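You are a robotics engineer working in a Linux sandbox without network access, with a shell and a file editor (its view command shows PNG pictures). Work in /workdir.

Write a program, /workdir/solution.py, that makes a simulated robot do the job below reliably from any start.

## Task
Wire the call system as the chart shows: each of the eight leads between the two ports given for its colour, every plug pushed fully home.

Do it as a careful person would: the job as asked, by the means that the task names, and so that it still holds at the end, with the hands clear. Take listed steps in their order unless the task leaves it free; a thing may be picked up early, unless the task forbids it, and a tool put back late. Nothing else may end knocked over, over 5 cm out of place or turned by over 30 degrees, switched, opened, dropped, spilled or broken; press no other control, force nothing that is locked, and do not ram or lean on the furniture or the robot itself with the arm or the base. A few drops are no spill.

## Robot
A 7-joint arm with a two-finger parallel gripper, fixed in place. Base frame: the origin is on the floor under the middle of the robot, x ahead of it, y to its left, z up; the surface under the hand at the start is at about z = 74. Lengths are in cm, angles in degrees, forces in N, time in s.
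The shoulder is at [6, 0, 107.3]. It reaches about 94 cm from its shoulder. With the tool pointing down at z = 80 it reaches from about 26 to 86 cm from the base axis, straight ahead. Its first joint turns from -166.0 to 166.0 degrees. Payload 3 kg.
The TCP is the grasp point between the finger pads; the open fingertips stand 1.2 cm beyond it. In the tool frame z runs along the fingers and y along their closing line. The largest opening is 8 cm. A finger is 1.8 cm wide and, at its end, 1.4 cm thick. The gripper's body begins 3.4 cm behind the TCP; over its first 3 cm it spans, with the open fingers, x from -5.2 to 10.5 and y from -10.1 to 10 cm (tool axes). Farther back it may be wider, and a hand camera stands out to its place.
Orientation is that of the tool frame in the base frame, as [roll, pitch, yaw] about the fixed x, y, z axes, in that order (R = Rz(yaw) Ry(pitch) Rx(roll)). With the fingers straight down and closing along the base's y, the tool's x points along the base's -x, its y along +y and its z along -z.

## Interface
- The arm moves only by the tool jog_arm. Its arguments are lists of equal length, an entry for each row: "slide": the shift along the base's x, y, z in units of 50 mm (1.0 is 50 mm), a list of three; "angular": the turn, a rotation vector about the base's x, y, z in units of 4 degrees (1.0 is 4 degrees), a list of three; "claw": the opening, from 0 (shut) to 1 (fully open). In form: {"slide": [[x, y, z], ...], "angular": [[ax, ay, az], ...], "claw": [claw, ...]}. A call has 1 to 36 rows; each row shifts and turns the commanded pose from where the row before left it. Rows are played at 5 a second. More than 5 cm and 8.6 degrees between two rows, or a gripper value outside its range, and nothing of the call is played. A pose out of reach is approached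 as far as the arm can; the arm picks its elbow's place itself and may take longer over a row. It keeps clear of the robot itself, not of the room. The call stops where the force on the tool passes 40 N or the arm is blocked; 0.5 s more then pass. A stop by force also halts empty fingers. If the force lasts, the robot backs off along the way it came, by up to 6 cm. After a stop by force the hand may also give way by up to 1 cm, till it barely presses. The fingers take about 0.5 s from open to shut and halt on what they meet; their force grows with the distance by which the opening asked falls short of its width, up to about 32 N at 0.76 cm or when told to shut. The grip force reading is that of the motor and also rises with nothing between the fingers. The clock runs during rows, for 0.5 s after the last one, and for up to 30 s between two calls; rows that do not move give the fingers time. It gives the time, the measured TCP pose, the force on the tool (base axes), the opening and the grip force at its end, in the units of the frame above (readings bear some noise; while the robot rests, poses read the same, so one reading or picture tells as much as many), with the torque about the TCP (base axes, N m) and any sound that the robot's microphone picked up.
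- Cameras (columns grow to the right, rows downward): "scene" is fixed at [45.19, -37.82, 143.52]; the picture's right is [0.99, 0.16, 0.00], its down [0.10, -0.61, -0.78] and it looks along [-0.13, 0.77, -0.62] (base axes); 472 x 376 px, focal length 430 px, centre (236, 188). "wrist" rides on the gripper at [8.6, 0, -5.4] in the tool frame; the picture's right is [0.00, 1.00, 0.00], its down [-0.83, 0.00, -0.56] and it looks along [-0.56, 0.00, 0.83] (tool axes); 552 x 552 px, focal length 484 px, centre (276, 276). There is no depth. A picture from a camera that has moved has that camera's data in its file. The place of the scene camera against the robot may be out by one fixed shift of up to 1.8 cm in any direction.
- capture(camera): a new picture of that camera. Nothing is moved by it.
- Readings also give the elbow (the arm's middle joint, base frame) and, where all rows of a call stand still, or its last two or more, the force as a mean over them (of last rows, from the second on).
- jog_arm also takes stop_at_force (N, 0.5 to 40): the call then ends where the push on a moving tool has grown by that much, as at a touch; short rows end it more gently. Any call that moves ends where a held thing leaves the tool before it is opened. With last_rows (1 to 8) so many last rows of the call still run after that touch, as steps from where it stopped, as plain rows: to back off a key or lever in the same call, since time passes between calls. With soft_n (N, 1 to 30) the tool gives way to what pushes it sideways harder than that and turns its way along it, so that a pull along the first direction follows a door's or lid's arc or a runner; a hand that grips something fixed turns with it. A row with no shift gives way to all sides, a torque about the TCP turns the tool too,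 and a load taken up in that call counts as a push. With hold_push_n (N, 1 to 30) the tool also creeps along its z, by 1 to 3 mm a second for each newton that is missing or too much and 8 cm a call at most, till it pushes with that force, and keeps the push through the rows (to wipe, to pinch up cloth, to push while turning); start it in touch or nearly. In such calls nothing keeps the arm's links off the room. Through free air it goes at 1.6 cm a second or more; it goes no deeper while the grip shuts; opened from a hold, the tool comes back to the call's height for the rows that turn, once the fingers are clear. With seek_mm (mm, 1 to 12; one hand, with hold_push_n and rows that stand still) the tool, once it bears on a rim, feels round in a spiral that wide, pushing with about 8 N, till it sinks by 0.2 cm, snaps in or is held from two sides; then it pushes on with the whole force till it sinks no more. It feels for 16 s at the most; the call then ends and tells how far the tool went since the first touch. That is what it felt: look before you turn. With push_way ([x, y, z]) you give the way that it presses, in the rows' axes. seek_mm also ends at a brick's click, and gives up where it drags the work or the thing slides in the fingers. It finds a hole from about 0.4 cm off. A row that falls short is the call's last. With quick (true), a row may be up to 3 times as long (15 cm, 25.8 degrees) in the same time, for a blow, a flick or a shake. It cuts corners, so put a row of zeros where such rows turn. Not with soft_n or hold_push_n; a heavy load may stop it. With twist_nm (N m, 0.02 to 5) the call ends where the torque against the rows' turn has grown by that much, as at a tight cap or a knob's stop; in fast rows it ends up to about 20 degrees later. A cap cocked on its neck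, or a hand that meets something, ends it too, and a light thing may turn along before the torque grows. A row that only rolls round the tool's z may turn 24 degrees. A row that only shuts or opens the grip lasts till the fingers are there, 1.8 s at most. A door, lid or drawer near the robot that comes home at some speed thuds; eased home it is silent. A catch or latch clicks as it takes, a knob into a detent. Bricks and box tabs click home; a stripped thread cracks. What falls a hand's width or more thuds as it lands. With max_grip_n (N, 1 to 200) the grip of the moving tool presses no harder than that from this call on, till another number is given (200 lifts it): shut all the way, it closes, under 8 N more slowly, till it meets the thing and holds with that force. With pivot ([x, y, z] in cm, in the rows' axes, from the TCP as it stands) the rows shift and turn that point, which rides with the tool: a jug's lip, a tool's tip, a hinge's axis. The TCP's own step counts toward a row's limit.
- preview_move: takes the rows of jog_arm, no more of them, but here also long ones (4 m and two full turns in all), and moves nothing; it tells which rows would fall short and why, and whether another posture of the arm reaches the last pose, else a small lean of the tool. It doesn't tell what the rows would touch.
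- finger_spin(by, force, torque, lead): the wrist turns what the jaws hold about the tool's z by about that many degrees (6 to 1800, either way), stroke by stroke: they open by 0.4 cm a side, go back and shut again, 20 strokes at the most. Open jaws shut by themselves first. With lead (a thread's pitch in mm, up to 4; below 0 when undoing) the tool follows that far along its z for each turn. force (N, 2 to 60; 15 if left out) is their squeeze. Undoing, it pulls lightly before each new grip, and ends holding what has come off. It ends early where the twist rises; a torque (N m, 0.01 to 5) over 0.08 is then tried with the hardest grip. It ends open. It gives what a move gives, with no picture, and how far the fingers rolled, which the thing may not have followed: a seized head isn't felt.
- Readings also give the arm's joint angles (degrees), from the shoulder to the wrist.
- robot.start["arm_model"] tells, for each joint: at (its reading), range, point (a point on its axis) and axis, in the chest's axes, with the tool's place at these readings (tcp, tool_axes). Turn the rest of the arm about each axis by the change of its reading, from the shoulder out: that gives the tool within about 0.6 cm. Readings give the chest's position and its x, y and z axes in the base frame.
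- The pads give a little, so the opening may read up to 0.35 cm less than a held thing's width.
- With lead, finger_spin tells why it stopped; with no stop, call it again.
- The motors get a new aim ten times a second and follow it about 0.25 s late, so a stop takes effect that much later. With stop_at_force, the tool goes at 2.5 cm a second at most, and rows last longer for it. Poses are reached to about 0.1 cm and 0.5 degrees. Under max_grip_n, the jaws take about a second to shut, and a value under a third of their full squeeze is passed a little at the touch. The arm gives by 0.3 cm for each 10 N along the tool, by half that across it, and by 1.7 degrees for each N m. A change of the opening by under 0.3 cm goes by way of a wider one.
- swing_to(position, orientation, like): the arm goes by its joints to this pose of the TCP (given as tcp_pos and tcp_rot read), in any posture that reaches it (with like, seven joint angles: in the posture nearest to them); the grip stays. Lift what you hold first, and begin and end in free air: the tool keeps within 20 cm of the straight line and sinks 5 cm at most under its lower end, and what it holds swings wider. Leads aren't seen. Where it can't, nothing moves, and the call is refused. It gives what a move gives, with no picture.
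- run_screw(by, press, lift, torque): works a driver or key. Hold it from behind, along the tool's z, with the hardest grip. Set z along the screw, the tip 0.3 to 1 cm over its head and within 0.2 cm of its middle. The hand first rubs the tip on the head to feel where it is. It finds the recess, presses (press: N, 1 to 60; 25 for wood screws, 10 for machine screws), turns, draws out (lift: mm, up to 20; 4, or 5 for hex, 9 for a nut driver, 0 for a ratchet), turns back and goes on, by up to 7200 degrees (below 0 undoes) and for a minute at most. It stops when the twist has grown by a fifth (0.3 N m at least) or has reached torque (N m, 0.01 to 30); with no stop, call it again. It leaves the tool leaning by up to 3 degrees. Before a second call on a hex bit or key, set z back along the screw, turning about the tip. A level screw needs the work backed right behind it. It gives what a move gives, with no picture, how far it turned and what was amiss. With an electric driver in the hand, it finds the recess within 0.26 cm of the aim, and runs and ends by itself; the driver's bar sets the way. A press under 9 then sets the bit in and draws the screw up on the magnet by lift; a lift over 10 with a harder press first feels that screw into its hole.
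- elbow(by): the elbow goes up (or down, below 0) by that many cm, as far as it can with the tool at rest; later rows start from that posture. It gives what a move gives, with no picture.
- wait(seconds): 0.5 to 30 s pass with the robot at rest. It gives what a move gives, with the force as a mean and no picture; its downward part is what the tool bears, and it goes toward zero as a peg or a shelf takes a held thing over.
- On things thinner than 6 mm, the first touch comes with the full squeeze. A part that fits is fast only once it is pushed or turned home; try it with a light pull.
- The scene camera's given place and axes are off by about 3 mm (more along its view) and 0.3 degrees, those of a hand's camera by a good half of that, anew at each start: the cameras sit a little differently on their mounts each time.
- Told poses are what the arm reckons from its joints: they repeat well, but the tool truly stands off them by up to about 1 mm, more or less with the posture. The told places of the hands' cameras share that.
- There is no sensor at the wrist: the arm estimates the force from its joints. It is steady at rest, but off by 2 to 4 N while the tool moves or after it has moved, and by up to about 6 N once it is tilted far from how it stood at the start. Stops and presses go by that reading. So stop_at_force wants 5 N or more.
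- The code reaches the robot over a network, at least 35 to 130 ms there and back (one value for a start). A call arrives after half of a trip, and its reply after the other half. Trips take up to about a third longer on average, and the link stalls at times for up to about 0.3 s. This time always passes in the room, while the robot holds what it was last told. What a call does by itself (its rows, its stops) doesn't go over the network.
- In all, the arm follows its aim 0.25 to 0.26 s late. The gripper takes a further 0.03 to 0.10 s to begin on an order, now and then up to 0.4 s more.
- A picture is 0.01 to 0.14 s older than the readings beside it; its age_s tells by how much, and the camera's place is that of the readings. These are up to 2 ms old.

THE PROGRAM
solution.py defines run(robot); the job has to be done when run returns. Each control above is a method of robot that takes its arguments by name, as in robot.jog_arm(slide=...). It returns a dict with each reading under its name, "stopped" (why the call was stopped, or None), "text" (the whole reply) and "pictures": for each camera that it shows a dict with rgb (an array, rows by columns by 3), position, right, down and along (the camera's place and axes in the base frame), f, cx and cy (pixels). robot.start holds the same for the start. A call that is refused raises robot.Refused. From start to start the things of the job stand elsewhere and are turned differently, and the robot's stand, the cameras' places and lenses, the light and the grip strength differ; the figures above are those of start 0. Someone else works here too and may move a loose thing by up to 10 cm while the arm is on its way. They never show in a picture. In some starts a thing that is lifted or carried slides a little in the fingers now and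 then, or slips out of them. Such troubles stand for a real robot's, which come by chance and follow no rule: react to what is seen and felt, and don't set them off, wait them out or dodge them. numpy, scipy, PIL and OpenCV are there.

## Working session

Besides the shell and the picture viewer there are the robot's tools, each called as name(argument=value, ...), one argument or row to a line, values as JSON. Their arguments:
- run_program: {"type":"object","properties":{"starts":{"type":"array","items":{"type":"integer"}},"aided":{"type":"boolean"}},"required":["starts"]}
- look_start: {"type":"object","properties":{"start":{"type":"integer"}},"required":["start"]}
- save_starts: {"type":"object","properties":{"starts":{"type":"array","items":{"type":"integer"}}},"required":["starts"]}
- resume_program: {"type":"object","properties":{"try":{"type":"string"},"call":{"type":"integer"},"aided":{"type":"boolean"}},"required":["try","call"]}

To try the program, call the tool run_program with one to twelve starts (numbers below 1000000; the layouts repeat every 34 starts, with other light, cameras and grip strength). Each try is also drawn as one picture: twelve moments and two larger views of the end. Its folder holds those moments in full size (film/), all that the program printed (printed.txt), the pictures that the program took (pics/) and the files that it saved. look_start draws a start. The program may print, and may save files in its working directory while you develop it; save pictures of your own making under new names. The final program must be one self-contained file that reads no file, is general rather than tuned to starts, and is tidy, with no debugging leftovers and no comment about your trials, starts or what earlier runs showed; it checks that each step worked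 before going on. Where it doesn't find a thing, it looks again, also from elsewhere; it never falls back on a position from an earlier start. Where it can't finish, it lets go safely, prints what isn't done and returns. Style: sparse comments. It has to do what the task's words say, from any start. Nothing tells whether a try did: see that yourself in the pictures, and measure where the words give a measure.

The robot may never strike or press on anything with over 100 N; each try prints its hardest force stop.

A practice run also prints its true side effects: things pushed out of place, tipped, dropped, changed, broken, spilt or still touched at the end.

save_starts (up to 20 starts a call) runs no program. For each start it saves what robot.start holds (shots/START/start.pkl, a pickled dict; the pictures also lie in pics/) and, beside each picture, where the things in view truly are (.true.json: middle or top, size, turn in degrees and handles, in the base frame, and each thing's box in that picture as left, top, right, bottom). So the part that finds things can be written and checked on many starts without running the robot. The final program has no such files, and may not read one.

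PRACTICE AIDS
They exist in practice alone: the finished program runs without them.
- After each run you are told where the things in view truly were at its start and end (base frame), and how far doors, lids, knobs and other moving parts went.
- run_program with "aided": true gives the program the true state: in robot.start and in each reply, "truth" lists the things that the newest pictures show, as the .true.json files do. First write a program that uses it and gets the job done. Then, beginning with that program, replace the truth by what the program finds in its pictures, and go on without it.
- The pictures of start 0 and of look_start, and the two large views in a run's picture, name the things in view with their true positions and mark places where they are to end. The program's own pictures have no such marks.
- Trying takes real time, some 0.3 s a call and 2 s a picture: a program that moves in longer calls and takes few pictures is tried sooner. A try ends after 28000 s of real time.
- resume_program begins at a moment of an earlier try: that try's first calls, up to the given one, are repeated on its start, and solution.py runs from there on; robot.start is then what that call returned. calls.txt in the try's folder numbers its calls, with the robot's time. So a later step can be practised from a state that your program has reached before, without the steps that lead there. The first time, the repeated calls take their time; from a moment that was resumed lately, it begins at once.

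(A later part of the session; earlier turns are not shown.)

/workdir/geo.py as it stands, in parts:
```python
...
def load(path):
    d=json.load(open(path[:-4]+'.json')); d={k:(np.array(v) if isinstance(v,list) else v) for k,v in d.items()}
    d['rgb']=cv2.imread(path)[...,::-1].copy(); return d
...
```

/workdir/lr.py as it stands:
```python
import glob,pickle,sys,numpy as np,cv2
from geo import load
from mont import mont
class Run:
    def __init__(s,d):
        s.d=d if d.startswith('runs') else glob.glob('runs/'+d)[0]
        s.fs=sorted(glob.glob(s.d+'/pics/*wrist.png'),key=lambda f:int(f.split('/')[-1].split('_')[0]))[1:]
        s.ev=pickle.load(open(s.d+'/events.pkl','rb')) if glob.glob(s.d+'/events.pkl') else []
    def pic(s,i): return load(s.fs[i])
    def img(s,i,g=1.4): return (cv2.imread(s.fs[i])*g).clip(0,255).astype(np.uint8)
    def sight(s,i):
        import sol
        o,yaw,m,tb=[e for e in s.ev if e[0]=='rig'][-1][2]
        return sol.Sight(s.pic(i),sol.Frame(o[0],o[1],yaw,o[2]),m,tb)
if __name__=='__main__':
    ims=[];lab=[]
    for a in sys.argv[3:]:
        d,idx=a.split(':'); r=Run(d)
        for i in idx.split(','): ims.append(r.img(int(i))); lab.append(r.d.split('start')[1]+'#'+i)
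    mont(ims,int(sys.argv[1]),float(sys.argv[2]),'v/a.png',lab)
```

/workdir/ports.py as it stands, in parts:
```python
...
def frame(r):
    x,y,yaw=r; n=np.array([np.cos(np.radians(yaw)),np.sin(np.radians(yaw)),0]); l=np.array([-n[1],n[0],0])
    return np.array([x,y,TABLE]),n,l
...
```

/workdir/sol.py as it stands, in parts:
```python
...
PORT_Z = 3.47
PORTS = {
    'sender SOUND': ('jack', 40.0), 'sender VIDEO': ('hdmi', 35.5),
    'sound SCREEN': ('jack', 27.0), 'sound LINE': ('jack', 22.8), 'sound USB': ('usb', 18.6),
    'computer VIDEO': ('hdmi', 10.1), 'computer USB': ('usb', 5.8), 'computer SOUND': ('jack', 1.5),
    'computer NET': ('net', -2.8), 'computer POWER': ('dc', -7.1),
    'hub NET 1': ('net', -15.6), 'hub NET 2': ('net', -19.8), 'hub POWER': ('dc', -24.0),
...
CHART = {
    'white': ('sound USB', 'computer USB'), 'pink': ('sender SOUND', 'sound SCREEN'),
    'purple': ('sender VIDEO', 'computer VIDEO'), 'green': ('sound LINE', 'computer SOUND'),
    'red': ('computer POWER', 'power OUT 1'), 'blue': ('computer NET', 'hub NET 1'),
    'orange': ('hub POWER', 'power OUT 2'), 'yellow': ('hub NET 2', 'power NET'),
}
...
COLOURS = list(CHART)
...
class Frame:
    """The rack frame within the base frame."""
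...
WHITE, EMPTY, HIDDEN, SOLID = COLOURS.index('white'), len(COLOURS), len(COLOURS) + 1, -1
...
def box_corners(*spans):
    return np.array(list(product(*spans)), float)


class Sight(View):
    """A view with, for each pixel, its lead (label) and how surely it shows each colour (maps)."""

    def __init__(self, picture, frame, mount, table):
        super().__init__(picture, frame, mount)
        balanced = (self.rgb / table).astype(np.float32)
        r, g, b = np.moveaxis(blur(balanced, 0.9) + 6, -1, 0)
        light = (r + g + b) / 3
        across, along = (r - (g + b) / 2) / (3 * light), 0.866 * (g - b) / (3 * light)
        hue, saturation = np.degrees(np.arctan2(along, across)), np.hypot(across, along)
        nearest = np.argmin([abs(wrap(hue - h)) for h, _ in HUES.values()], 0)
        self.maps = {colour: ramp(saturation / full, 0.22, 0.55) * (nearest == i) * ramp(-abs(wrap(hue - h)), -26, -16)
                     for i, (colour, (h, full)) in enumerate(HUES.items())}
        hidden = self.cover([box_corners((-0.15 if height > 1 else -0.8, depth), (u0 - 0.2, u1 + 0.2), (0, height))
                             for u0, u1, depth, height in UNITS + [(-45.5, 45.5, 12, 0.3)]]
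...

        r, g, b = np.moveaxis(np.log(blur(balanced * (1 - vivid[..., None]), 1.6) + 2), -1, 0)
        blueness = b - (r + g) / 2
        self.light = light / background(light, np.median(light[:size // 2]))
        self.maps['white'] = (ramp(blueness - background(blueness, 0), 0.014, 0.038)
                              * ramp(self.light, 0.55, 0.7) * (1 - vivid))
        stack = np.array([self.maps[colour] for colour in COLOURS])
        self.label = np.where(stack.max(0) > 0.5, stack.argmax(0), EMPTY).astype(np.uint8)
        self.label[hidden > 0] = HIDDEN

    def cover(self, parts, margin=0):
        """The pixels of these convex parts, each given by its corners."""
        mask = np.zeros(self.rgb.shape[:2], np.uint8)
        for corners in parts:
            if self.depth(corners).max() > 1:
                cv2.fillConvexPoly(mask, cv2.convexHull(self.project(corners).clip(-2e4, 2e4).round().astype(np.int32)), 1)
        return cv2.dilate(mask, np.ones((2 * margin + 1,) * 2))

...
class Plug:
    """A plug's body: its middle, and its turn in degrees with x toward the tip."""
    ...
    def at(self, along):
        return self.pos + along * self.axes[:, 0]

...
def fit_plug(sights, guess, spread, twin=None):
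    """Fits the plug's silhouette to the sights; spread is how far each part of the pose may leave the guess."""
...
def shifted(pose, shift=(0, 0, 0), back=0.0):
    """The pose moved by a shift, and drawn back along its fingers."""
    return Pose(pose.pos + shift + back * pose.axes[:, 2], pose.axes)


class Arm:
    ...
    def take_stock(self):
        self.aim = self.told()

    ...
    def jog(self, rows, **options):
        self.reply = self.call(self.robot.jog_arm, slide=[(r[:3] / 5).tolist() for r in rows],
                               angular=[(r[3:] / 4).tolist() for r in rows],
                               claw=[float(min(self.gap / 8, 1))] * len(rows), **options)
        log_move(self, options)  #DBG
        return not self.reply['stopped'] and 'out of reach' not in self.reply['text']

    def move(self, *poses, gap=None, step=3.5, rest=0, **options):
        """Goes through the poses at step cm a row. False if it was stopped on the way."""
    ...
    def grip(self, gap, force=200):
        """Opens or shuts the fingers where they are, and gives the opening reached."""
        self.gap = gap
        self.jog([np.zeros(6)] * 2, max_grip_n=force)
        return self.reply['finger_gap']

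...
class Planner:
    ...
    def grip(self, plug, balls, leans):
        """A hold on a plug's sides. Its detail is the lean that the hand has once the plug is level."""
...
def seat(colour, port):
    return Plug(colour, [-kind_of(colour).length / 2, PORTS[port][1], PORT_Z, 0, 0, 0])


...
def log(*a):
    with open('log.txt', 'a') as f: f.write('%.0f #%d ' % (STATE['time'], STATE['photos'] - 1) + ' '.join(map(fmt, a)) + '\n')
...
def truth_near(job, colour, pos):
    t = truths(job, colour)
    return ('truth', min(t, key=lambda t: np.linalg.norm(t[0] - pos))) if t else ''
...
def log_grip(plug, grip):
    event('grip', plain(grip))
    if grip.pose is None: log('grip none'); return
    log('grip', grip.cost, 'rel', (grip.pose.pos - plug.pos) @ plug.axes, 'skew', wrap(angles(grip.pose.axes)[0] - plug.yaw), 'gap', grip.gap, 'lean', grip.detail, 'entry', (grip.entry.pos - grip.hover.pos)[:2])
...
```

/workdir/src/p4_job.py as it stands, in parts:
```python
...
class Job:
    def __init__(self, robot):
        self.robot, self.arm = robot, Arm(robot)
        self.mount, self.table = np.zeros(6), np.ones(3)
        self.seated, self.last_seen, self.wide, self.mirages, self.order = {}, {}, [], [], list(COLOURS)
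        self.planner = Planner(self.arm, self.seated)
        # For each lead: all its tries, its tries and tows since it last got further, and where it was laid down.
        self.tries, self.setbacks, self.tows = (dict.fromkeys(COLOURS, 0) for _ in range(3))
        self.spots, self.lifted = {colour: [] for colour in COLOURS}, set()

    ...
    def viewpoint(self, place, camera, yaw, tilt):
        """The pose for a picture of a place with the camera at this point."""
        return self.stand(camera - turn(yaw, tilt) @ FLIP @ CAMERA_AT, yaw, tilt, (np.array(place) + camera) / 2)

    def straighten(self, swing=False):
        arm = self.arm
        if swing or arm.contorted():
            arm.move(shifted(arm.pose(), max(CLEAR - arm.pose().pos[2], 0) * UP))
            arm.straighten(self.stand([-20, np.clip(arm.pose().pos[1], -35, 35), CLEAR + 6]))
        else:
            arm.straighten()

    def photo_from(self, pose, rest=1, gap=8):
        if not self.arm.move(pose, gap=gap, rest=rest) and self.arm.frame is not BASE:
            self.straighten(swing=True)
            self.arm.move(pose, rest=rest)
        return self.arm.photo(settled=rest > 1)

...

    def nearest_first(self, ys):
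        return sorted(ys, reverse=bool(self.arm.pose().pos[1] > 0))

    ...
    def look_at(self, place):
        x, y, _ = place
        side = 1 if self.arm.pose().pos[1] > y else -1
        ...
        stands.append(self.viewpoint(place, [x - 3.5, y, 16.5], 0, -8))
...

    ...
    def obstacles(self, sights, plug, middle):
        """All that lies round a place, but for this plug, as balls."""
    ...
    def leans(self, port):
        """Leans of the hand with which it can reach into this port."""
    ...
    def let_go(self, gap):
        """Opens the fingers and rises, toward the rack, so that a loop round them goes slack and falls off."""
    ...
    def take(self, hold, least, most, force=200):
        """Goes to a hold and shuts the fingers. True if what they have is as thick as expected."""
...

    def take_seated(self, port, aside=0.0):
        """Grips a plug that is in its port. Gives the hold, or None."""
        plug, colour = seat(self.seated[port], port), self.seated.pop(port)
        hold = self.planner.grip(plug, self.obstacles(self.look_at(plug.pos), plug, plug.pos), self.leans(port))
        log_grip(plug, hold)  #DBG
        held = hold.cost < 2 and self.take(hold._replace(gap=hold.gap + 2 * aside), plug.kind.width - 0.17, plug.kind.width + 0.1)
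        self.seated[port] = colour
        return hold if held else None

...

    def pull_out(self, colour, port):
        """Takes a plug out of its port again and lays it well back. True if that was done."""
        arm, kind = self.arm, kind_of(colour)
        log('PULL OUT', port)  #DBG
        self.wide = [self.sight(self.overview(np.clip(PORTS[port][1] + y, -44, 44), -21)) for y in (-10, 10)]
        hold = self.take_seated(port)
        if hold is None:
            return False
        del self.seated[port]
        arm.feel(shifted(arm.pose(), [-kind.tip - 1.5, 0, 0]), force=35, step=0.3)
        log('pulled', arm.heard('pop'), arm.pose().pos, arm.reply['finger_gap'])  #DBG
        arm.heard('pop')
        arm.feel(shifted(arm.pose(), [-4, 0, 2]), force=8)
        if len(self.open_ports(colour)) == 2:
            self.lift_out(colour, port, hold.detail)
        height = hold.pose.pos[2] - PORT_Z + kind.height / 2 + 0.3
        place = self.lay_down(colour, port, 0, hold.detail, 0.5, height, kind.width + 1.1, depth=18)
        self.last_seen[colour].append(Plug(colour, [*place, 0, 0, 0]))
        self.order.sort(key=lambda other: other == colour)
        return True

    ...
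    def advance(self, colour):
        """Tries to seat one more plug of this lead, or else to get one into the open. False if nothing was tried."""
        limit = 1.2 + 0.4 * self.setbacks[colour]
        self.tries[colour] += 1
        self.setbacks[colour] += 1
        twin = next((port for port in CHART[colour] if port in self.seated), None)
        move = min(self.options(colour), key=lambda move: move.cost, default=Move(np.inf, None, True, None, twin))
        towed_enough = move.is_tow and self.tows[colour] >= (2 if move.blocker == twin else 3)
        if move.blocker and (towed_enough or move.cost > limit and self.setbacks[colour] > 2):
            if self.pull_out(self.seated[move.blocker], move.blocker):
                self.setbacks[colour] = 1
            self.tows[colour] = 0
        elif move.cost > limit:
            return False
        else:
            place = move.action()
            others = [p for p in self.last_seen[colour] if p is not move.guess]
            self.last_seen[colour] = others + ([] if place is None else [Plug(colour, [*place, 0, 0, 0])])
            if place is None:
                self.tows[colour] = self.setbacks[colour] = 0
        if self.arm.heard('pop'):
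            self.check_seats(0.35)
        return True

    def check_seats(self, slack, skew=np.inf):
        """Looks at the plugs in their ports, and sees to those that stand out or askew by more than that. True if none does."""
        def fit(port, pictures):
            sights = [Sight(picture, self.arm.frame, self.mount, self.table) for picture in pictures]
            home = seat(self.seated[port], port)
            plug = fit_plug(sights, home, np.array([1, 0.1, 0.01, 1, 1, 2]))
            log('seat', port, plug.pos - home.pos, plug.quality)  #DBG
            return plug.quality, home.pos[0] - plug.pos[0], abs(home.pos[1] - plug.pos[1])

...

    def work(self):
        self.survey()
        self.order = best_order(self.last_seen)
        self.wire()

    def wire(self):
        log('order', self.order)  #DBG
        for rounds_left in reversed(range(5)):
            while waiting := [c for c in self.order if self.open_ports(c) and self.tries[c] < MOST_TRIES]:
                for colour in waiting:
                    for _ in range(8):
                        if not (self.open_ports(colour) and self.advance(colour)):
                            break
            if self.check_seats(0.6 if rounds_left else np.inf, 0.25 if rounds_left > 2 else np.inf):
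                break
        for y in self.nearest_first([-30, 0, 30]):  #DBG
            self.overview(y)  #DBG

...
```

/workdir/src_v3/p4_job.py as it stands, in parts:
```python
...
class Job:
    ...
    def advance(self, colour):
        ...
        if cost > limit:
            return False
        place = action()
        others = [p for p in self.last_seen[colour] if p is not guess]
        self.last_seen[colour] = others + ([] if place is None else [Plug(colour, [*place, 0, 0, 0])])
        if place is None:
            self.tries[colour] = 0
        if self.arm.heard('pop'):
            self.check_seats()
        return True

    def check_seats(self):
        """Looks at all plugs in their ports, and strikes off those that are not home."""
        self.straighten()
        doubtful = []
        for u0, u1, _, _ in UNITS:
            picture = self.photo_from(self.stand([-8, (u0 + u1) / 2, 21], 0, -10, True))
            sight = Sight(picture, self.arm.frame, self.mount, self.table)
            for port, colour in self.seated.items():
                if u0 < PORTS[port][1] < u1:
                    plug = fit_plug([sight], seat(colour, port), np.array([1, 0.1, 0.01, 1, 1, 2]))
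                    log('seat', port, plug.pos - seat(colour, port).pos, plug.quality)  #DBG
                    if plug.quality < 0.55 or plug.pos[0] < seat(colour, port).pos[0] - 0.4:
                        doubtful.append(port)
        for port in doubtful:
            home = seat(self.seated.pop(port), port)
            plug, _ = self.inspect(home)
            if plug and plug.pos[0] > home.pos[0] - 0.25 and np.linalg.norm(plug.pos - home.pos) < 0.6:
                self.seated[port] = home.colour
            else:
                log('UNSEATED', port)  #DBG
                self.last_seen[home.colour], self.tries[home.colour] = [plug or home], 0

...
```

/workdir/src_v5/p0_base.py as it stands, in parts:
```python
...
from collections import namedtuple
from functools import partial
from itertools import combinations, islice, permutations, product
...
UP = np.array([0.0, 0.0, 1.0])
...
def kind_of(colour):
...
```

View /workdir/v/a.png

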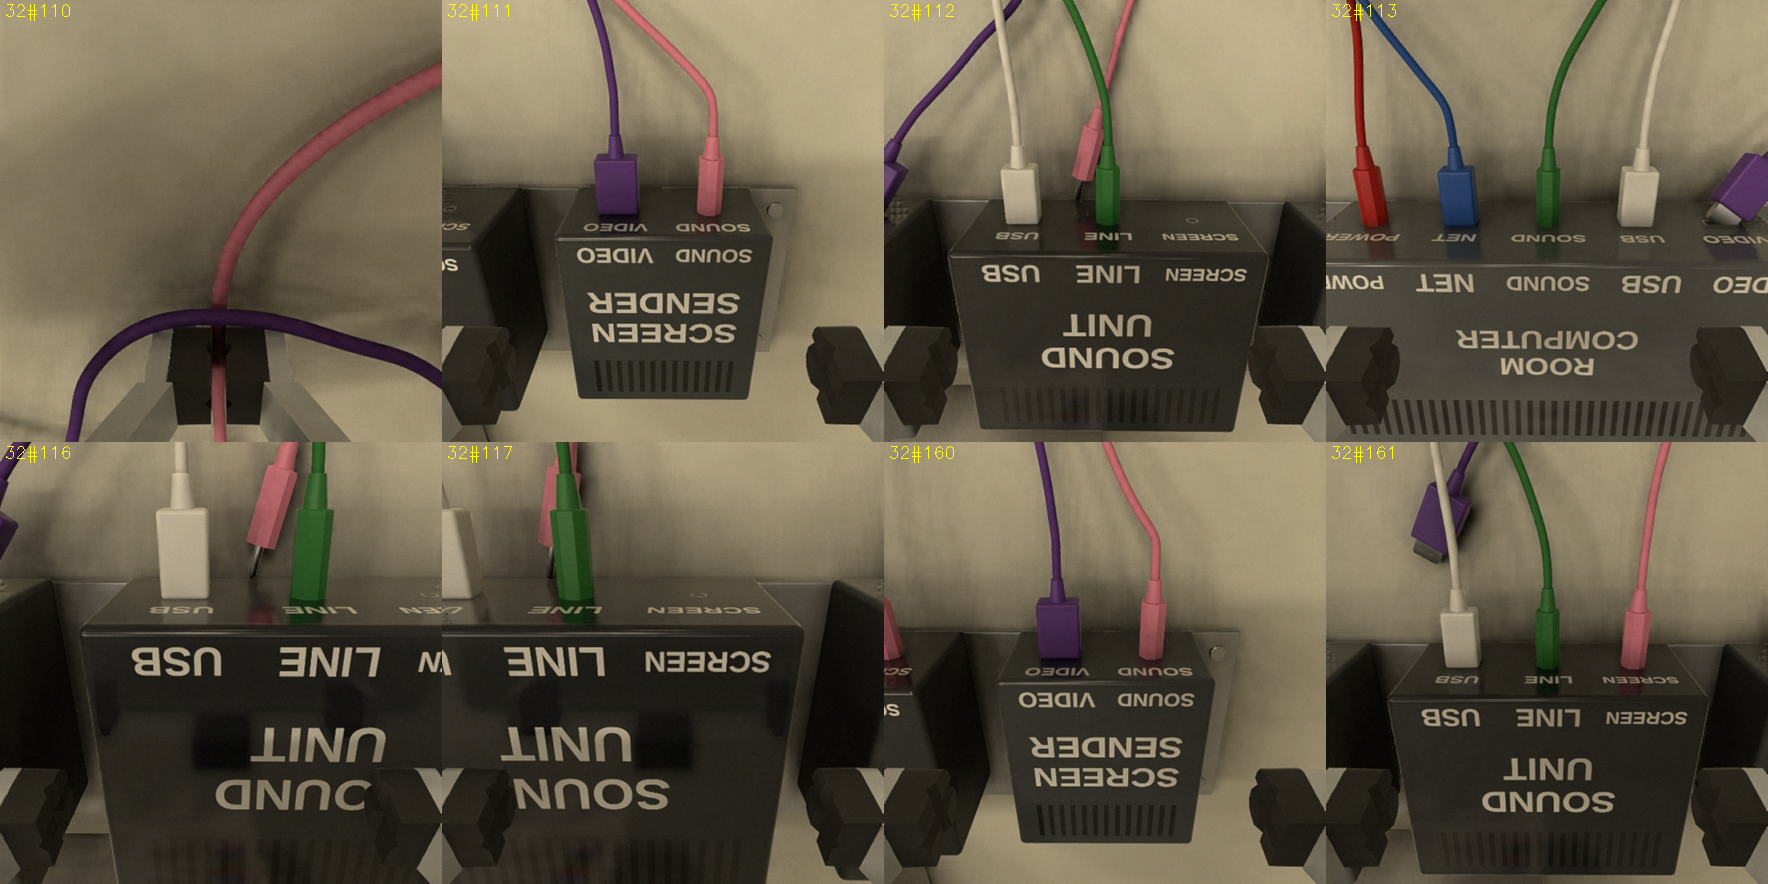

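```bash
cd /workdir && python3 - <<'E'
p='src/p2_see.py'; s=open(p).read()
s=s.replace('''    """A view with, for each pixel, its lead (label) and how surely it shows each colour (maps)."""

    def __init__(self, picture, frame, mount, table):''','''    """A view with, for each pixel, its lead (label) and how surely it shows each colour (maps).

    The glossy units count as hidden, but for what lies within the bare parts.
    """

    def __init__(self, picture, frame, mount, table, bare=()):''')
s=s.replace("self.label[hidden > 0] = HIDDEN","self.label[hidden > self.cover(bare)] = HIDDEN")
open(p,'w').write(s)
E
python3 build.py dev sol.py; cat > t24.py <<'E'
import sys,glob,re,numpy as np,collections
from multiprocessing import Pool
from lr import Run
from sol import *
own={p:c for c in CHART for p in CHART[c]}
BARE=[box_corners((-3,-0.25),(y-1.6,y+1.6),(PORT_Z+0.5,)) for _,y in PORTS.values()]
def sight(r,i):
    o,yaw,m,tb=[e for e in r.ev if e[0]=='rig'][-1][2]
    return Sight(r.pic(i),Frame(o[0],o[1],yaw,o[2]),m,tb,BARE)
def meas(ss,port):
    home=seat(own[port],port); p=fit_plug(ss,home,np.array([1,0.3,0.3,10,10,3]))
    return np.r_[p.at(-1.4)-home.at(-1.4),p.yaw,p.pitch,p.quality]
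def one(d):
    r=Run(d); L=[l for l in open(r.d+'/log.txt') if ' seat ' in l][-16:]
    n=len(r.fs); S={i:sight(r,i) for i in range(n-8,n)}
    out=[]
    for l in L:
        i=int(l.split()[1][1:]); port=re.search(r'seat (.*) \[',l)[1]; home=seat(own[port],port)
        j=min(range(n-3,n),key=lambda j:abs(abs(S[j].pos[1]-home.pos[1])-8))
        out.append([r.d[5:],port,meas([S[i],S[j]],port)])
    return out
if __name__=='__main__':
    np.set_printoptions(precision=2,suppress=True,linewidth=150)
    rows=sum(Pool(2).map(one,sorted(glob.glob('runs/033_start*'))),[])
    for port in PORTS:
        a=np.array([r[2] for r in rows if r[1]==port])
        print('%-15s %-7s'%(port,own[port]),np.median(a,0),a.std(0),a[:,-1].min().round(2))
    for r in rows:
        if r[2][0]<-0.25 or np.hypot(*r[2][1:3])>0.25: print(r)
    r=Run('033_start32')
    print(meas([sight(r,113),sight(r,112)],'computer VIDEO'),meas([sight(r,116),sight(r,117)],'sound LINE'),meas([sight(r,112)],'sound LINE'))
    r=Run('036_start24'); print(meas([sight(r,5),sight(r,6)],'power OUT 1'))
E
python3 t24.py
```

```text
sender SOUND    pink    [-0.27 -0.01 -0.28 -1.87 15.57  0.72] [0.12 0.07 0.26 0.88 3.   0.01] 0.7
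sender VIDEO    purple  [-0.01 -0.02 -0.06  0.32 10.49  0.85] [0.05 0.06 0.17 0.66 0.77 0.02] 0.8
sound SCREEN    pink    [-0.32 -0.01 -0.11 -0.51  7.61  0.73] [0.05 0.07 0.14 0.67 1.92 0.02] 0.69
sound LINE      green   [-0.16 -0.02  0.    1.27  7.93  0.76] [0.12 0.07 0.18 0.91 1.23 0.01] 0.72
sound USB       white   [ 0.21 -0.1  -0.23  3.73  6.13  0.86] [0.08 0.07 0.35 0.85 2.9  0.02] 0.83
computer VIDEO  purple  [ 0.1   0.24 -0.41 -5.87 12.64  0.87] [0.04 0.13 0.22 2.52 4.54 0.02] 0.86
computer USB    white   [ 0.16  0.19 -0.69 -1.5   6.2   0.84] [0.1  0.12 0.3  1.01 2.17 0.01] 0.81
computer SOUND  green   [-0.04  0.04 -0.4  -0.77 18.42  0.77] [0.08 0.05 0.25 0.88 2.47 0.01] 0.74
computer NET    blue    [ 0.11 -0.11 -0.47  2.63 15.95  0.83] [0.06 0.08 0.22 0.57 1.05 0.01] 0.81
computer POWER  red     [ 0.02 -0.19 -0.25  4.26  9.72  0.8 ] [0.06 0.16 0.23 1.72 2.49 0.01] 0.77
hub NET 1       blue    [  0.84   0.5   -2.03   2.56 -20.64   0.48] [0.17 0.13 0.46 1.18 5.71 0.05] 0.42
hub NET 2       yellow  [-0.09 -0.01 -0.05 -1.06  6.5   0.81] [0.07 0.05 0.22 0.93 4.83 0.02] 0.79
hub POWER       orange  [-0.23  0.03 -0.01  0.14  5.27  0.73] [0.05 0.06 0.1  0.82 1.01 0.01] 0.71
power OUT 1     red     [-0.11  0.06 -0.18 -1.58  7.04  0.74] [0.11 0.21 0.23 3.85 1.46 0.01] 0.73
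power OUT 2     orange  [-0.23 -0.01 -0.19  1.27 14.64  0.71] [0.11 0.05 0.25 0.54 1.95 0.01] 0.68
power NET       yellow  [ 0.02 -0.09 -0.34  4.77 16.15  0.8 ] [0.09 0.1  0.41 2.03 5.8  0.02] 0.79
['033_start1', 'sender SOUND', array([-0.19, -0.05, -0.44, -0.95, 19.04,  0.74])]
['033_start1', 'sound SCREEN', array([-0.26, -0.08, -0.12,  0.56,  7.69,  0.74])]
['033_start1', 'sound USB', array([ 0.36, -0.17, -0.3 ,  3.79,  5.82,  0.87])]
['033_start1', 'computer NET', array([ 0.09, -0.09, -0.4 ,  3.19, 16.89,  0.82])]
['033_start1', 'computer USB', array([ 0.25,  0.3 , -0.89, -1.9 ,  5.43,  0.85])]
['033_start1', 'computer VIDEO', array([ 0.19,  0.35, -0.68, -7.5 , 15.79,  0.86])]
['033_start1', 'hub NET 1', array([ 0.56,  0.32, -1.33,  1.13, -9.37,  0.55])]
['033_start1', 'hub POWER', array([-0.26,  0.02,  0.05,  0.22,  5.41,  0.73])]
['033_start1', 'power NET', array([ 0.08, -0.19, -0.59,  5.51, 19.37,  0.8 ])]
['033_start1', 'power OUT 2', array([-0.19, -0.05, -0.33,  1.34, 14.89,  0.71])]
['033_start1', 'power OUT 1', array([-0.04,  0.03, -0.28, -0.49,  6.25,  0.74])]
['033_start14', 'sender SOUND', array([-0.33, -0.06,  0.06, -1.8 ,  8.95,  0.71])]
['033_start14', 'sound SCREEN', array([-0.39, -0.02,  0.04, -0.02,  7.14,  0.72])]
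['033_start14', 'computer POWER', array([ 0.07, -0.16, -0.3 ,  4.22,  9.34,  0.79])]
['033_start14', 'computer NET', array([ 0.13, -0.11, -0.51,  2.76, 15.43,  0.83])]
['033_start14', 'computer SOUND', array([-0.03,  0.03, -0.45, -1.26, 18.88,  0.77])]
['033_start14', 'computer USB', array([ 0.29,  0.26, -0.99, -2.82,  9.38,  0.84])]
['033_start14', 'hub NET 1', array([  0.98,   0.6 ,  -2.45,   2.49, -19.61,   0.48])]
['033_start14', 'power OUT 2', array([-0.26, -0.04, -0.18,  1.26, 15.75,  0.69])]
['033_start19', 'sender SOUND', array([-0.32, -0.01, -0.09, -1.89, 10.57,  0.7 ])]
['033_start19', 'sound SCREEN', array([-0.27, -0.01, -0.19, -0.29,  8.28,  0.69])]
['033_start19', 'sound USB', array([ 0.16, -0.24, -0.62,  3.04,  5.84,  0.84])]
['033_start19', 'computer USB', array([ 0.15,  0.2 , -0.76, -1.59,  6.42,  0.85])]
['033_start19', 'computer VIDEO', array([ 0.11,  0.24, -0.48, -5.73, 12.84,  0.87])]
['033_start19', 'hub NET 1', array([  0.95,   0.58,  -2.11,   3.  , -27.03,   0.42])]
['033_start19', 'power NET', array([ 0.12, -0.12, -0.56,  4.66, 18.12,  0.8 ])]
['033_start19', 'power OUT 1', array([-0.08,  0.12, -0.25, -1.58,  7.36,  0.74])]
['033_start24', 'sender SOUND', array([-0.26, -0.04, -0.31, -1.18, 17.  ,  0.7 ])]
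['033_start24', 'sound SCREEN', array([-0.33,  0.  , -0.12, -0.71,  9.07,  0.72])]
['033_start24', 'computer NET', array([ 0.07, -0.12, -0.31,  3.64, 16.38,  0.82])]
['033_start24', 'computer SOUND', array([ 0.01, -0.03, -0.33,  1.  , 19.45,  0.78])]
['033_start24', 'computer USB', array([ 0.29,  0.25, -0.91, -1.4 ,  6.94,  0.84])]
['033_start24', 'hub NET 2', array([-0.05, -0.02,  0.29, -0.78,  1.43,  0.85])]
['033_start24', 'hub POWER', array([-0.28,  0.01,  0.05,  0.57,  5.7 ,  0.71])]
['033_start24', 'hub NET 1', array([  0.83,   0.49,  -2.13,   1.51, -14.15,   0.49])]
['033_start24', 'power OUT 2', array([-0.18, -0.04, -0.33,  1.4 , 15.56,  0.69])]
['033_start24', 'power OUT 1', array([  0.13,   0.77,  -0.55, -15.03,  11.93,   0.74])]
['033_start27', 'sender SOUND', array([-0.04,  0.12, -0.68, -2.99, 16.43,  0.72])]
['033_start27', 'sender VIDEO', array([ 0.03, -0.02, -0.28,  1.71, 11.8 ,  0.8 ])]
['033_start27', 'sound SCREEN', array([-0.32, -0.01,  0.19, -0.34,  4.06,  0.79])]
['033_start27', 'sound LINE', array([-0.28,  0.07,  0.22,  0.23,  8.15,  0.77])]
['033_start27', 'computer NET', array([ 0.16, -0.2 , -0.8 ,  2.67, 17.58,  0.84])]
['033_start27', 'computer POWER', array([ 0.03, -0.23, -0.44,  3.77,  9.81,  0.8 ])]
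['033_start27', 'computer SOUND', array([-0.12,  0.06, -0.42, -1.91,  9.92,  0.74])]
['033_start27', 'computer VIDEO', array([ 0.06,  0.26, -0.39, -8.79, 14.09,  0.86])]
['033_start27', 'computer USB', array([ 0.01,  0.09, -0.38, -1.79,  5.33,  0.83])]
['033_start27', 'hub NET 1', array([  0.72,   0.53,  -1.93,  -0.06, -12.64,   0.5 ])]
['033_start27', 'hub NET 2', array([ 0.01, -0.02, -0.45, -1.51, 11.42,  0.81])]
['033_start27', 'hub POWER', array([-0.13, -0.13, -0.24,  1.19,  4.88,  0.75])]
['033_start27', 'power NET', array([-0.15,  0.09,  0.5 ,  1.02,  5.87,  0.84])]
['033_start27', 'power OUT 2', array([-0.47, -0.01,  0.37,  0.72, 10.74,  0.72])]
['033_start27', 'power OUT 1', array([-0.27, -0.06,  0.3 , -1.06,  6.05,  0.75])]
['033_start28', 'sender SOUND', array([-0.34, -0.02, -0.06, -1.84, 14.27,  0.73])]
['033_start28', 'sound SCREEN', array([-0.27,  0.06, -0.22, -0.76,  9.34,  0.73])]
['033_start28', 'sound USB', array([ 0.34, -0.26, -0.57,  5.55,  8.38,  0.84])]
['033_start28', 'computer NET', array([ 0.04, -0.05, -0.26,  3.  , 14.78,  0.83])]
['033_start28', 'computer SOUND', array([-0.13,  0.07, -0.3 , -0.7 , 18.99,  0.75])]
['033_start28', 'computer USB', array([ 0.17,  0.25, -0.73, -1.23,  7.21,  0.84])]
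['033_start28', 'computer VIDEO', array([ 0.15,  0.39, -0.62, -7.46, 15.84,  0.87])]
['033_start28', 'hub NET 1', array([  0.7 ,   0.45,  -1.65,   4.52, -21.66,   0.49])]
['033_start28', 'hub POWER', array([-0.3 ,  0.09,  0.08,  0.11,  5.51,  0.71])]
['033_start28', 'power OUT 2', array([-0.19,  0.12, -0.3 , -0.42, 15.49,  0.7 ])]
['033_start28', 'power NET', array([ 0.04, -0.1 , -0.47,  5.46, 18.24,  0.79])]
['033_start29', 'sender SOUND', array([-0.22,  0.06, -0.41, -3.17, 13.92,  0.74])]
['033_start29', 'sound SCREEN', array([-0.38, -0.01,  0.04, -0.85,  7.53,  0.73])]
['033_start29', 'sound LINE', array([-0.3 , -0.01,  0.2 ,  0.87,  7.93,  0.75])]
['033_start29', 'computer POWER', array([ 0.12, -0.28, -0.51,  6.21, 12.5 ,  0.79])]
['033_start29', 'computer NET', array([ 0.13, -0.12, -0.62,  1.8 , 16.22,  0.82])]
['033_start29', 'computer SOUND', array([ 0.04,  0.01, -0.67, -0.58, 18.4 ,  0.77])]
['033_start29', 'hub NET 1', array([  0.84,   0.51,  -2.2 ,   1.63, -14.21,   0.47])]
['033_start29', 'power NET', array([-0.05,  0.04,  0.35,  1.68,  6.25,  0.84])]
['033_start29', 'power OUT 2', array([-0.44, -0.03,  0.21,  1.28, 13.33,  0.71])]
['033_start29', 'power OUT 1', array([-0.27, -0.02,  0.14, -1.76,  8.21,  0.73])]
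['033_start30', 'sender SOUND', array([-0.42,  0.03, -0.01, -3.44, 11.5 ,  0.71])]
['033_start30', 'sound SCREEN', array([-0.33,  0.04, -0.11, -1.31,  9.02,  0.7 ])]
['033_start30', 'computer NET', array([ 0.11, -0.1 , -0.43,  2.55, 15.27,  0.83])]
['033_start30', 'computer POWER', array([-0.03, -0.22, -0.25,  7.23, 13.8 ,  0.77])]
['033_start30', 'computer VIDEO', array([ 0.1 ,  0.23, -0.42, -5.87, 11.94,  0.88])]
['033_start30', 'computer SOUND', array([-0.06, -0.  , -0.38, -0.79, 18.17,  0.77])]
['033_start30', 'hub NET 1', array([  0.86,   0.45,  -1.85,   3.4 , -26.83,   0.43])]
['033_start30', 'power NET', array([-0.14, -0.26, -0.24,  7.67, 14.83,  0.8 ])]
['033_start30', 'power OUT 2', array([-0.29, -0.03, -0.12,  1.28, 14.39,  0.71])]
['033_start31', 'sender SOUND', array([-0.18, -0.01, -0.54, -1.79, 18.22,  0.73])]
['033_start31', 'sound SCREEN', array([-0.31, -0.06, -0.11,  0.34,  7.39,  0.72])]
['033_start31', 'sound USB', array([ 0.21, -0.11, -0.3 ,  4.42,  9.66,  0.85])]
['033_start31', 'computer POWER', array([ 0.07, -0.26, -0.41,  6.08, 11.2 ,  0.8 ])]
['033_start31', 'computer NET', array([ 0.12, -0.12, -0.64,  2.6 , 17.07,  0.82])]
['033_start31', 'computer VIDEO', array([ 0.06,  0.28, -0.44, -8.1 , 14.71,  0.87])]
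['033_start31', 'computer SOUND', array([ 0.02,  0.04, -0.66, -0.77, 18.7 ,  0.78])]
['033_start31', 'computer USB', array([ 0.08,  0.13, -0.49, -0.8 ,  3.98,  0.84])]
['033_start31', 'hub POWER', array([-0.26,  0.03,  0.08,  0.17,  5.1 ,  0.73])]
['033_start31', 'hub NET 1', array([  1.  ,   0.61,  -2.38,   3.09, -23.26,   0.45])]
['033_start31', 'power NET', array([ 0.07, -0.15, -0.5 ,  4.88, 17.47,  0.79])]
['033_start31', 'power OUT 1', array([-0.12,  0.27, -0.25, -4.28,  7.05,  0.74])]
['033_start32', 'sender SOUND', array([-0.48,  0.12,  0.1 , -2.65, 15.02,  0.73])]
['033_start32', 'sound LINE', array([ 0.08,  0.11, -0.41,  1.32,  7.93,  0.77])]
['033_start32', 'sound USB', array([ 0.4 , -0.11, -1.28,  2.88, 14.57,  0.87])]
['033_start32', 'sound SCREEN', array([-0.2 ,  0.21, -0.33, -0.68,  8.2 ,  0.74])]
['033_start32', 'computer USB', array([ 0.25,  0.42, -0.98, -1.79,  6.66,  0.83])]
['033_start32', 'computer VIDEO', array([ 0.17,  0.45, -0.75, -3.91, 12.44,  0.86])]
['033_start32', 'hub NET 2', array([-0.12,  0.02,  0.45, -0.46,  1.92,  0.85])]
['033_start32', 'hub POWER', array([-0.3 ,  0.12,  0.14,  0.66,  6.17,  0.71])]
['033_start32', 'hub NET 1', array([  0.97,   0.65,  -2.51,   3.51, -23.51,   0.45])]
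['033_start32', 'power NET', array([ 0.15, -0.07, -0.66,  5.42, 19.91,  0.79])]
['033_start32', 'power OUT 2', array([-0.1 ,  0.05, -0.55,  1.27, 17.45,  0.68])]
['033_start32', 'power OUT 1', array([ 0.02,  0.21, -0.42, -1.58,  7.87,  0.74])]
['033_start33', 'sender VIDEO', array([ 0.11, -0.05, -0.37,  0.7 , 11.24,  0.84])]
['033_start33', 'sender SOUND', array([-0.06,  0.09, -0.66, -2.94, 16.13,  0.71])]
['033_start33', 'sound LINE', array([-0.33,  0.07,  0.23,  0.14,  8.89,  0.76])]
['033_start33', 'sound SCREEN', array([-0.34, -0.  ,  0.12, -0.89,  6.05,  0.74])]
['033_start33', 'computer POWER', array([ 0.16, -0.38, -0.75,  7.1 , 16.21,  0.79])]
['033_start33', 'computer SOUND', array([ 0.13,  0.07, -0.85, -2.  , 19.64,  0.77])]
['033_start33', 'computer VIDEO', array([ 0.07,  0.18, -0.39, -7.98, 14.95,  0.86])]
['033_start33', 'computer USB', array([ 0.2 ,  0.17, -0.65, -3.69,  7.98,  0.81])]
['033_start33', 'computer NET', array([ 0.24, -0.26, -0.93,  2.53, 15.68,  0.85])]
['033_start33', 'hub NET 1', array([  0.42,   0.15,  -0.85,   2.45, -13.52,   0.59])]
['033_start33', 'power NET', array([-0.1 ,  0.07,  0.37,  1.83,  8.23,  0.84])]
['033_start33', 'power OUT 2', array([-0.4 ,  0.01,  0.18,  0.41, 14.96,  0.71])]
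['033_start6', 'sender SOUND', array([-0.28, -0.08, -0.26, -0.66, 16.97,  0.72])]
['033_start6', 'sound SCREEN', array([-0.28, -0.06, -0.01,  1.09,  2.85,  0.73])]
['033_start6', 'sound USB', array([ 0.21, -0.12, -0.24,  4.17,  6.26,  0.83])]
['033_start6', 'computer NET', array([ 0.15, -0.17, -0.58,  2.53, 14.9 ,  0.84])]
['033_start6', 'computer POWER', array([ 0.05, -0.21, -0.26,  4.45,  7.99,  0.8 ])]
['033_start6', 'computer VIDEO', array([ 0.08,  0.17, -0.33, -5.88, 12.35,  0.87])]
['033_start6', 'computer SOUND', array([-0.02,  0.02, -0.62, -0.61, 18.44,  0.78])]
['033_start6', 'computer USB', array([ 0.1 ,  0.07, -0.51, -0.48,  5.97,  0.85])]
['033_start6', 'hub NET 1', array([  0.84,   0.46,  -1.96,   2.63, -22.21,   0.42])]
['033_start6', 'power NET', array([ 0.04, -0.12, -0.43,  4.87, 17.53,  0.81])]
['033_start6', 'power OUT 2', array([-0.28, -0.01, -0.15,  1.5 , 14.16,  0.72])]
[ -0.08   0.27   1.2   19.77 -29.37   0.76] [-0.03  0.01 -0.04  0.93  0.1   0.84] [-0.48  0.02  0.29  1.96  8.01  0.86]
[ -0.03   0.58   0.01 -10.93   1.19   0.82]
```

```bash
cd /workdir && python3 - <<'E'
p='src/p4_job.py'; s=open(p).read()
old=s[s.index("    def check_seats(self"):s.index("    def work(self):")]
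new='''    def check_seats(self, press=True):
        """Looks at the plugs in their ports; strikes off those that are out, and presses in those that are askew.

        True if all were home.
        """
        bare = [box_corners((-3, -0.25), (y - 1.6, y + 1.6), (PORT_Z + 0.5,)) for _, y in PORTS.values()]

        @cache
        def look(x, y):
            pose = self.viewpoint([-1.4, y, PORT_Z], [x, y, PORT_Z + 13], 0, -10)
            return Sight(self.photo_from(pose), self.arm.frame, self.mount, self.table, bare)

        self.straighten()
        faults = []
        for y, port in self.nearest_first([(PORTS[port][1], port) for port in self.seated]):
            home, left = seat(self.seated[port], port), y // 5 * 5
            for stands in ([(-3.4, left), (-3.4, left + 5)], [(-4.5, y - 3), (-4.5, y + 3)]):
                plug = fit_plug([look(*stand) for stand in stands], home, np.array([1, 0.3, 0.3, 10, 10, 3]))
                off = plug.at(-plug.kind.length / 2) - home.at(-plug.kind.length / 2)
                log('seat', port, off, plug.pose[3:5], plug.quality, truth_near(self, home.colour, home.pos))  #DBG
                if plug.quality > 0.55 and off[0] > -0.25 and np.hypot(*off[1:]) < 0.3:
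                    break
            else:
                faults.append((port, plug, off))
        for port, plug, off in faults:
            if plug.quality < 0.45 or off[0] < -0.8 or np.hypot(*off[1:]) > 0.9:
                log('UNSEATED', port)  #DBG
                self.last_seen[self.seated.pop(port)].append(seat(plug.colour, port))
            elif press:
                self.press_home(port, off)
        return not faults

'''
s=s.replace(old,new)
old=s[s.index("    def take_seated("):s.index("    def pull_out(")]
new='''    def take_seated(self, port, off=np.zeros(3)):
        """Grips a plug that is in its port, with its rear end so far off its place. Gives the hold, or None."""
        colour = self.seated.pop(port)
        plug, width = Plug(colour, seat(colour, port).pose + [min(off[0], 0), 0, 0, 0, 0, 0]), kind_of(colour).width
        hold = self.planner.grip(plug, self.obstacles(self.look_at(plug.pos), plug, plug.pos), self.leans(port))
        log_grip(plug, hold)  #DBG
        held = hold.cost < 2 and self.take(hold._replace(gap=hold.gap + 1.5 * abs(off[1])), width - 0.17, width + 0.1)
        self.seated[port] = colour
        return hold if held else None

    def press_home(self, port, off):
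        """Squares up a plug that a tug has left askew in its port, and presses it in again."""
        arm = self.arm
        log('PRESS', port)  #DBG
        if self.take_seated(port, off):
            arm.move(shifted(arm.pose(), -0.7 * off[2] * UP), rest=1)
            arm.jog([np.zeros(6)] * 8, hold_push_n=16, push_way=arm.frame.axes[:, 0].tolist())
            arm.take_stock()
            log('pressed', arm.pose().pos, arm.reply['contact_force'], arm.reply['stopped'])  #DBG
            self.let_go(kind_of(self.seated[port]).width + 1.1)

'''
s=s.replace(old,new)
s=s.replace("self.check_seats(0.35)","self.check_seats()")
s=s.replace("if self.check_seats(0.6 if rounds_left else np.inf, 0.25 if rounds_left > 2 else np.inf):","if self.check_seats(press=rounds_left > 2) or rounds_left <= 2 and len(self.seated) == len(PORTS):")
open(p,'w').write(s)
p='src/p0_base.py'; s=open(p).read()
s=s.replace("from functools import partial","from functools import cache, partial"); open(p,'w').write(s)
E
grep -n -A22 'def work' src/p4_job.py; python3 -c "
import json;d=json.load(open('shots/0/pics/000_scene.true.json'));print([t for t in (d if isinstance(d,list) else d['things']) if 'plug' in t['name']][:1])"
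```

```text
549:    def work(self):
550-        self.survey()
551-        self.order = best_order(self.last_seen)
552-        self.wire()
553-
554-    def wire(self):
555-        log('order', self.order)  #DBG
556-        for rounds_left in reversed(range(5)):
557-            while waiting := [c for c in self.order if self.open_ports(c) and self.tries[c] < MOST_TRIES]:
558-                for colour in waiting:
559-                    for _ in range(8):
560-                        if not (self.open_ports(colour) and self.advance(colour)):
561-                            break
562-            if self.check_seats(press=rounds_left > 2) or rounds_left <= 2 and len(self.seated) == len(PORTS):
563-                break
564-        for y in self.nearest_first([-30, 0, 30]):  #DBG
565-            self.overview(y)  #DBG
566-
567-    def retire(self):
568-        """Sets down what the hand may still have, and takes it clear."""
569-        arm = self.arm
570-        if arm.frame is BASE:
571-            return
[{'name': 'white plug', 'centre': [15.2, 67.5, 74.6], 'size': [1.6, 1.2, 4.7], 'yaw': -61.0, 'tilt': 90, 'foot_top_z': [74.0, 75.2], 'box': [186, 141, 202, 148]}]
```

```bash
cd /workdir && python3 - <<'E'
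p='src/p4_job.py'; s=open(p).read()
s=s.replace('''    def check_seats(self, press=True):
        """Looks at the plugs in their ports; strikes off those that are out, and presses in those that are askew.

        True if all were home.
        """''','''    def check_seats(self):
        """Looks at the plugs in their ports. Strikes off those that are out, presses in those askew; True if neither."""''')
s=s.replace('''            else:
                faults.append((port, plug, off))
        for port, plug, off in faults:
            if plug.quality < 0.45 or off[0] < -0.8 or np.hypot(*off[1:]) > 0.9:
                log('UNSEATED', port)  #DBG
                self.last_seen[self.seated.pop(port)].append(seat(plug.colour, port))
            elif press:
                self.press_home(port, off)
        return not faults
''','''            else:
                if plug.quality < 0.45 or off[0] < -0.8 or np.hypot(*off[1:]) > 0.9:
                    out.append(port)
                elif self.pressed.count(port) < 2:
                    askew.append((port, off))
        for port in out:
            log('UNSEATED', port)  #DBG
            colour = self.seated.pop(port)
            self.last_seen[colour].append(seat(colour, port))
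        for port, off in askew:
            self.press_home(port, off)
        return not (out or askew)
''').replace("        faults = []\n","        out, askew = [], []\n")
s=s.replace("        log('PRESS', port)  #DBG\n","        log('PRESS', port)  #DBG\n        self.pressed.append(port)\n")
s=s.replace("self.spots, self.lifted = {colour: [] for colour in COLOURS}, set()","self.spots, self.lifted, self.pressed = {colour: [] for colour in COLOURS}, set(), []")
s=s.replace("for rounds_left in reversed(range(5)):","for _ in range(8):").replace("if self.check_seats(press=rounds_left > 2) or rounds_left <= 2 and len(self.seated) == len(PORTS):","if self.check_seats():")
s=s.replace("""    def nearest_first(self, ys):
        return sorted(ys,""","""    def nearest_first(self, ys):
        return sorted(ys,""")
open(p,'w').write(s)
E
sed -i 's/^                    for _ in range(8):$/                    for _ in range(8):/' src/p4_job.py; python3 build.py dev; python3 -c "import solution"; cat sl.py | head -40
```

```text
# one line per attempt
import sys,re,glob
def r0(s): return re.sub(r'(-?\d+\.\d+)',lambda m:'%.0f'%float(m.group(1)),s)
def brief(l):
    w=l.split(); t=' '.join(w[2:]); k=w[2] if len(w)>2 else ''
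    v=lambda i=0:re.findall(r'\[([^\]]+)\]',t)[i].split()
    if k=='find': return None
    if k=='inspect': p=v(); return '%s(%.1f %.1f %.1f y%.0f p%.0f r%.0f)'%(w[1],*map(float,p))
    if k=='grip': return 'g'+w[3]
    if k=='pinch': return w[1]+'p'+w[3]+('' if w[3]=='inf' else '@'+r0(' '.join(v()[:2]))+' b'+re.search(r'behind \(\S+ (\S+)0\)',t).group(1))
    if k=='take': return 'TAKE'+w[3]
    if k=='spot': return 'spot '+r0(w[3]+' '+w[4])
    if k=='!move': return '!'+('POP' if 'pop' in t else '')+('LIM'+re.search(r'limit at (\d+)',t).group(1) if 'limit at' in t else 'left' if 'left the' in t or 'leaves' in t else 'F' if 'force' in t else t.split(')')[-1][:25] if 'pop' not in t else '')+'('+r0(' '.join(v()))+')'
    if k=='!reach': return '!reach'
    if k=='insert': return 'ins'+w[3][0]+('' if w[3]=='True' else ' '.join(v()))
    if k=='push': return 'push'+w[3][0]
    if k=='seat': return None if float(w[-1])>0.45 and float(v()[0])>-0.4 else 'seat?'+' '.join(w[3:5])+' '+v()[0]+' q'+w[-1]
    if k in('held','calibrated','rack','pulled'): return None
    if k in('SWING','SNAG'): return k
    return t[:90]
for d in sys.argv[1:]:
  d,*rg=d.split(':'); lo,hi=(list(map(int,rg))+[0,99999][len(rg):])
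  for f in sorted(glob.glob('runs/'+d+'/log.txt')):
    L=[l for l in open(f).read().splitlines() if not (l.startswith('0 ') and 'SEATED' in l)]; print('==',f,L[-1].split()[:2])
    blocks=[];cur=[];ok=[]
    for l in L:
        if ' find ' in l and cur: blocks.append(cur); cur=[]
        cur.append(l)
    blocks.append(cur)
    for b in blocks:
        t='\n'.join(b); w=b[0].split()
        if not lo<=int(w[0])<=hi: continue
        if 'SEATED' in t and not re.search('!|SWING|push|SNAG|UNSEATED|PULL|Trace',t):
            ok.append(w[3]+('*' if 'pinch' in t else '')); continue
        if ok: print('  ok:',' '.join(ok)); ok=[]
        print('  ',w[0],w[1],' '.join(w[3:5]) if w[2]=='find' else '',' '.join(filter(None,map(brief,b)))[:330])
    if ok: print('  ok:',' '.join(ok))
```

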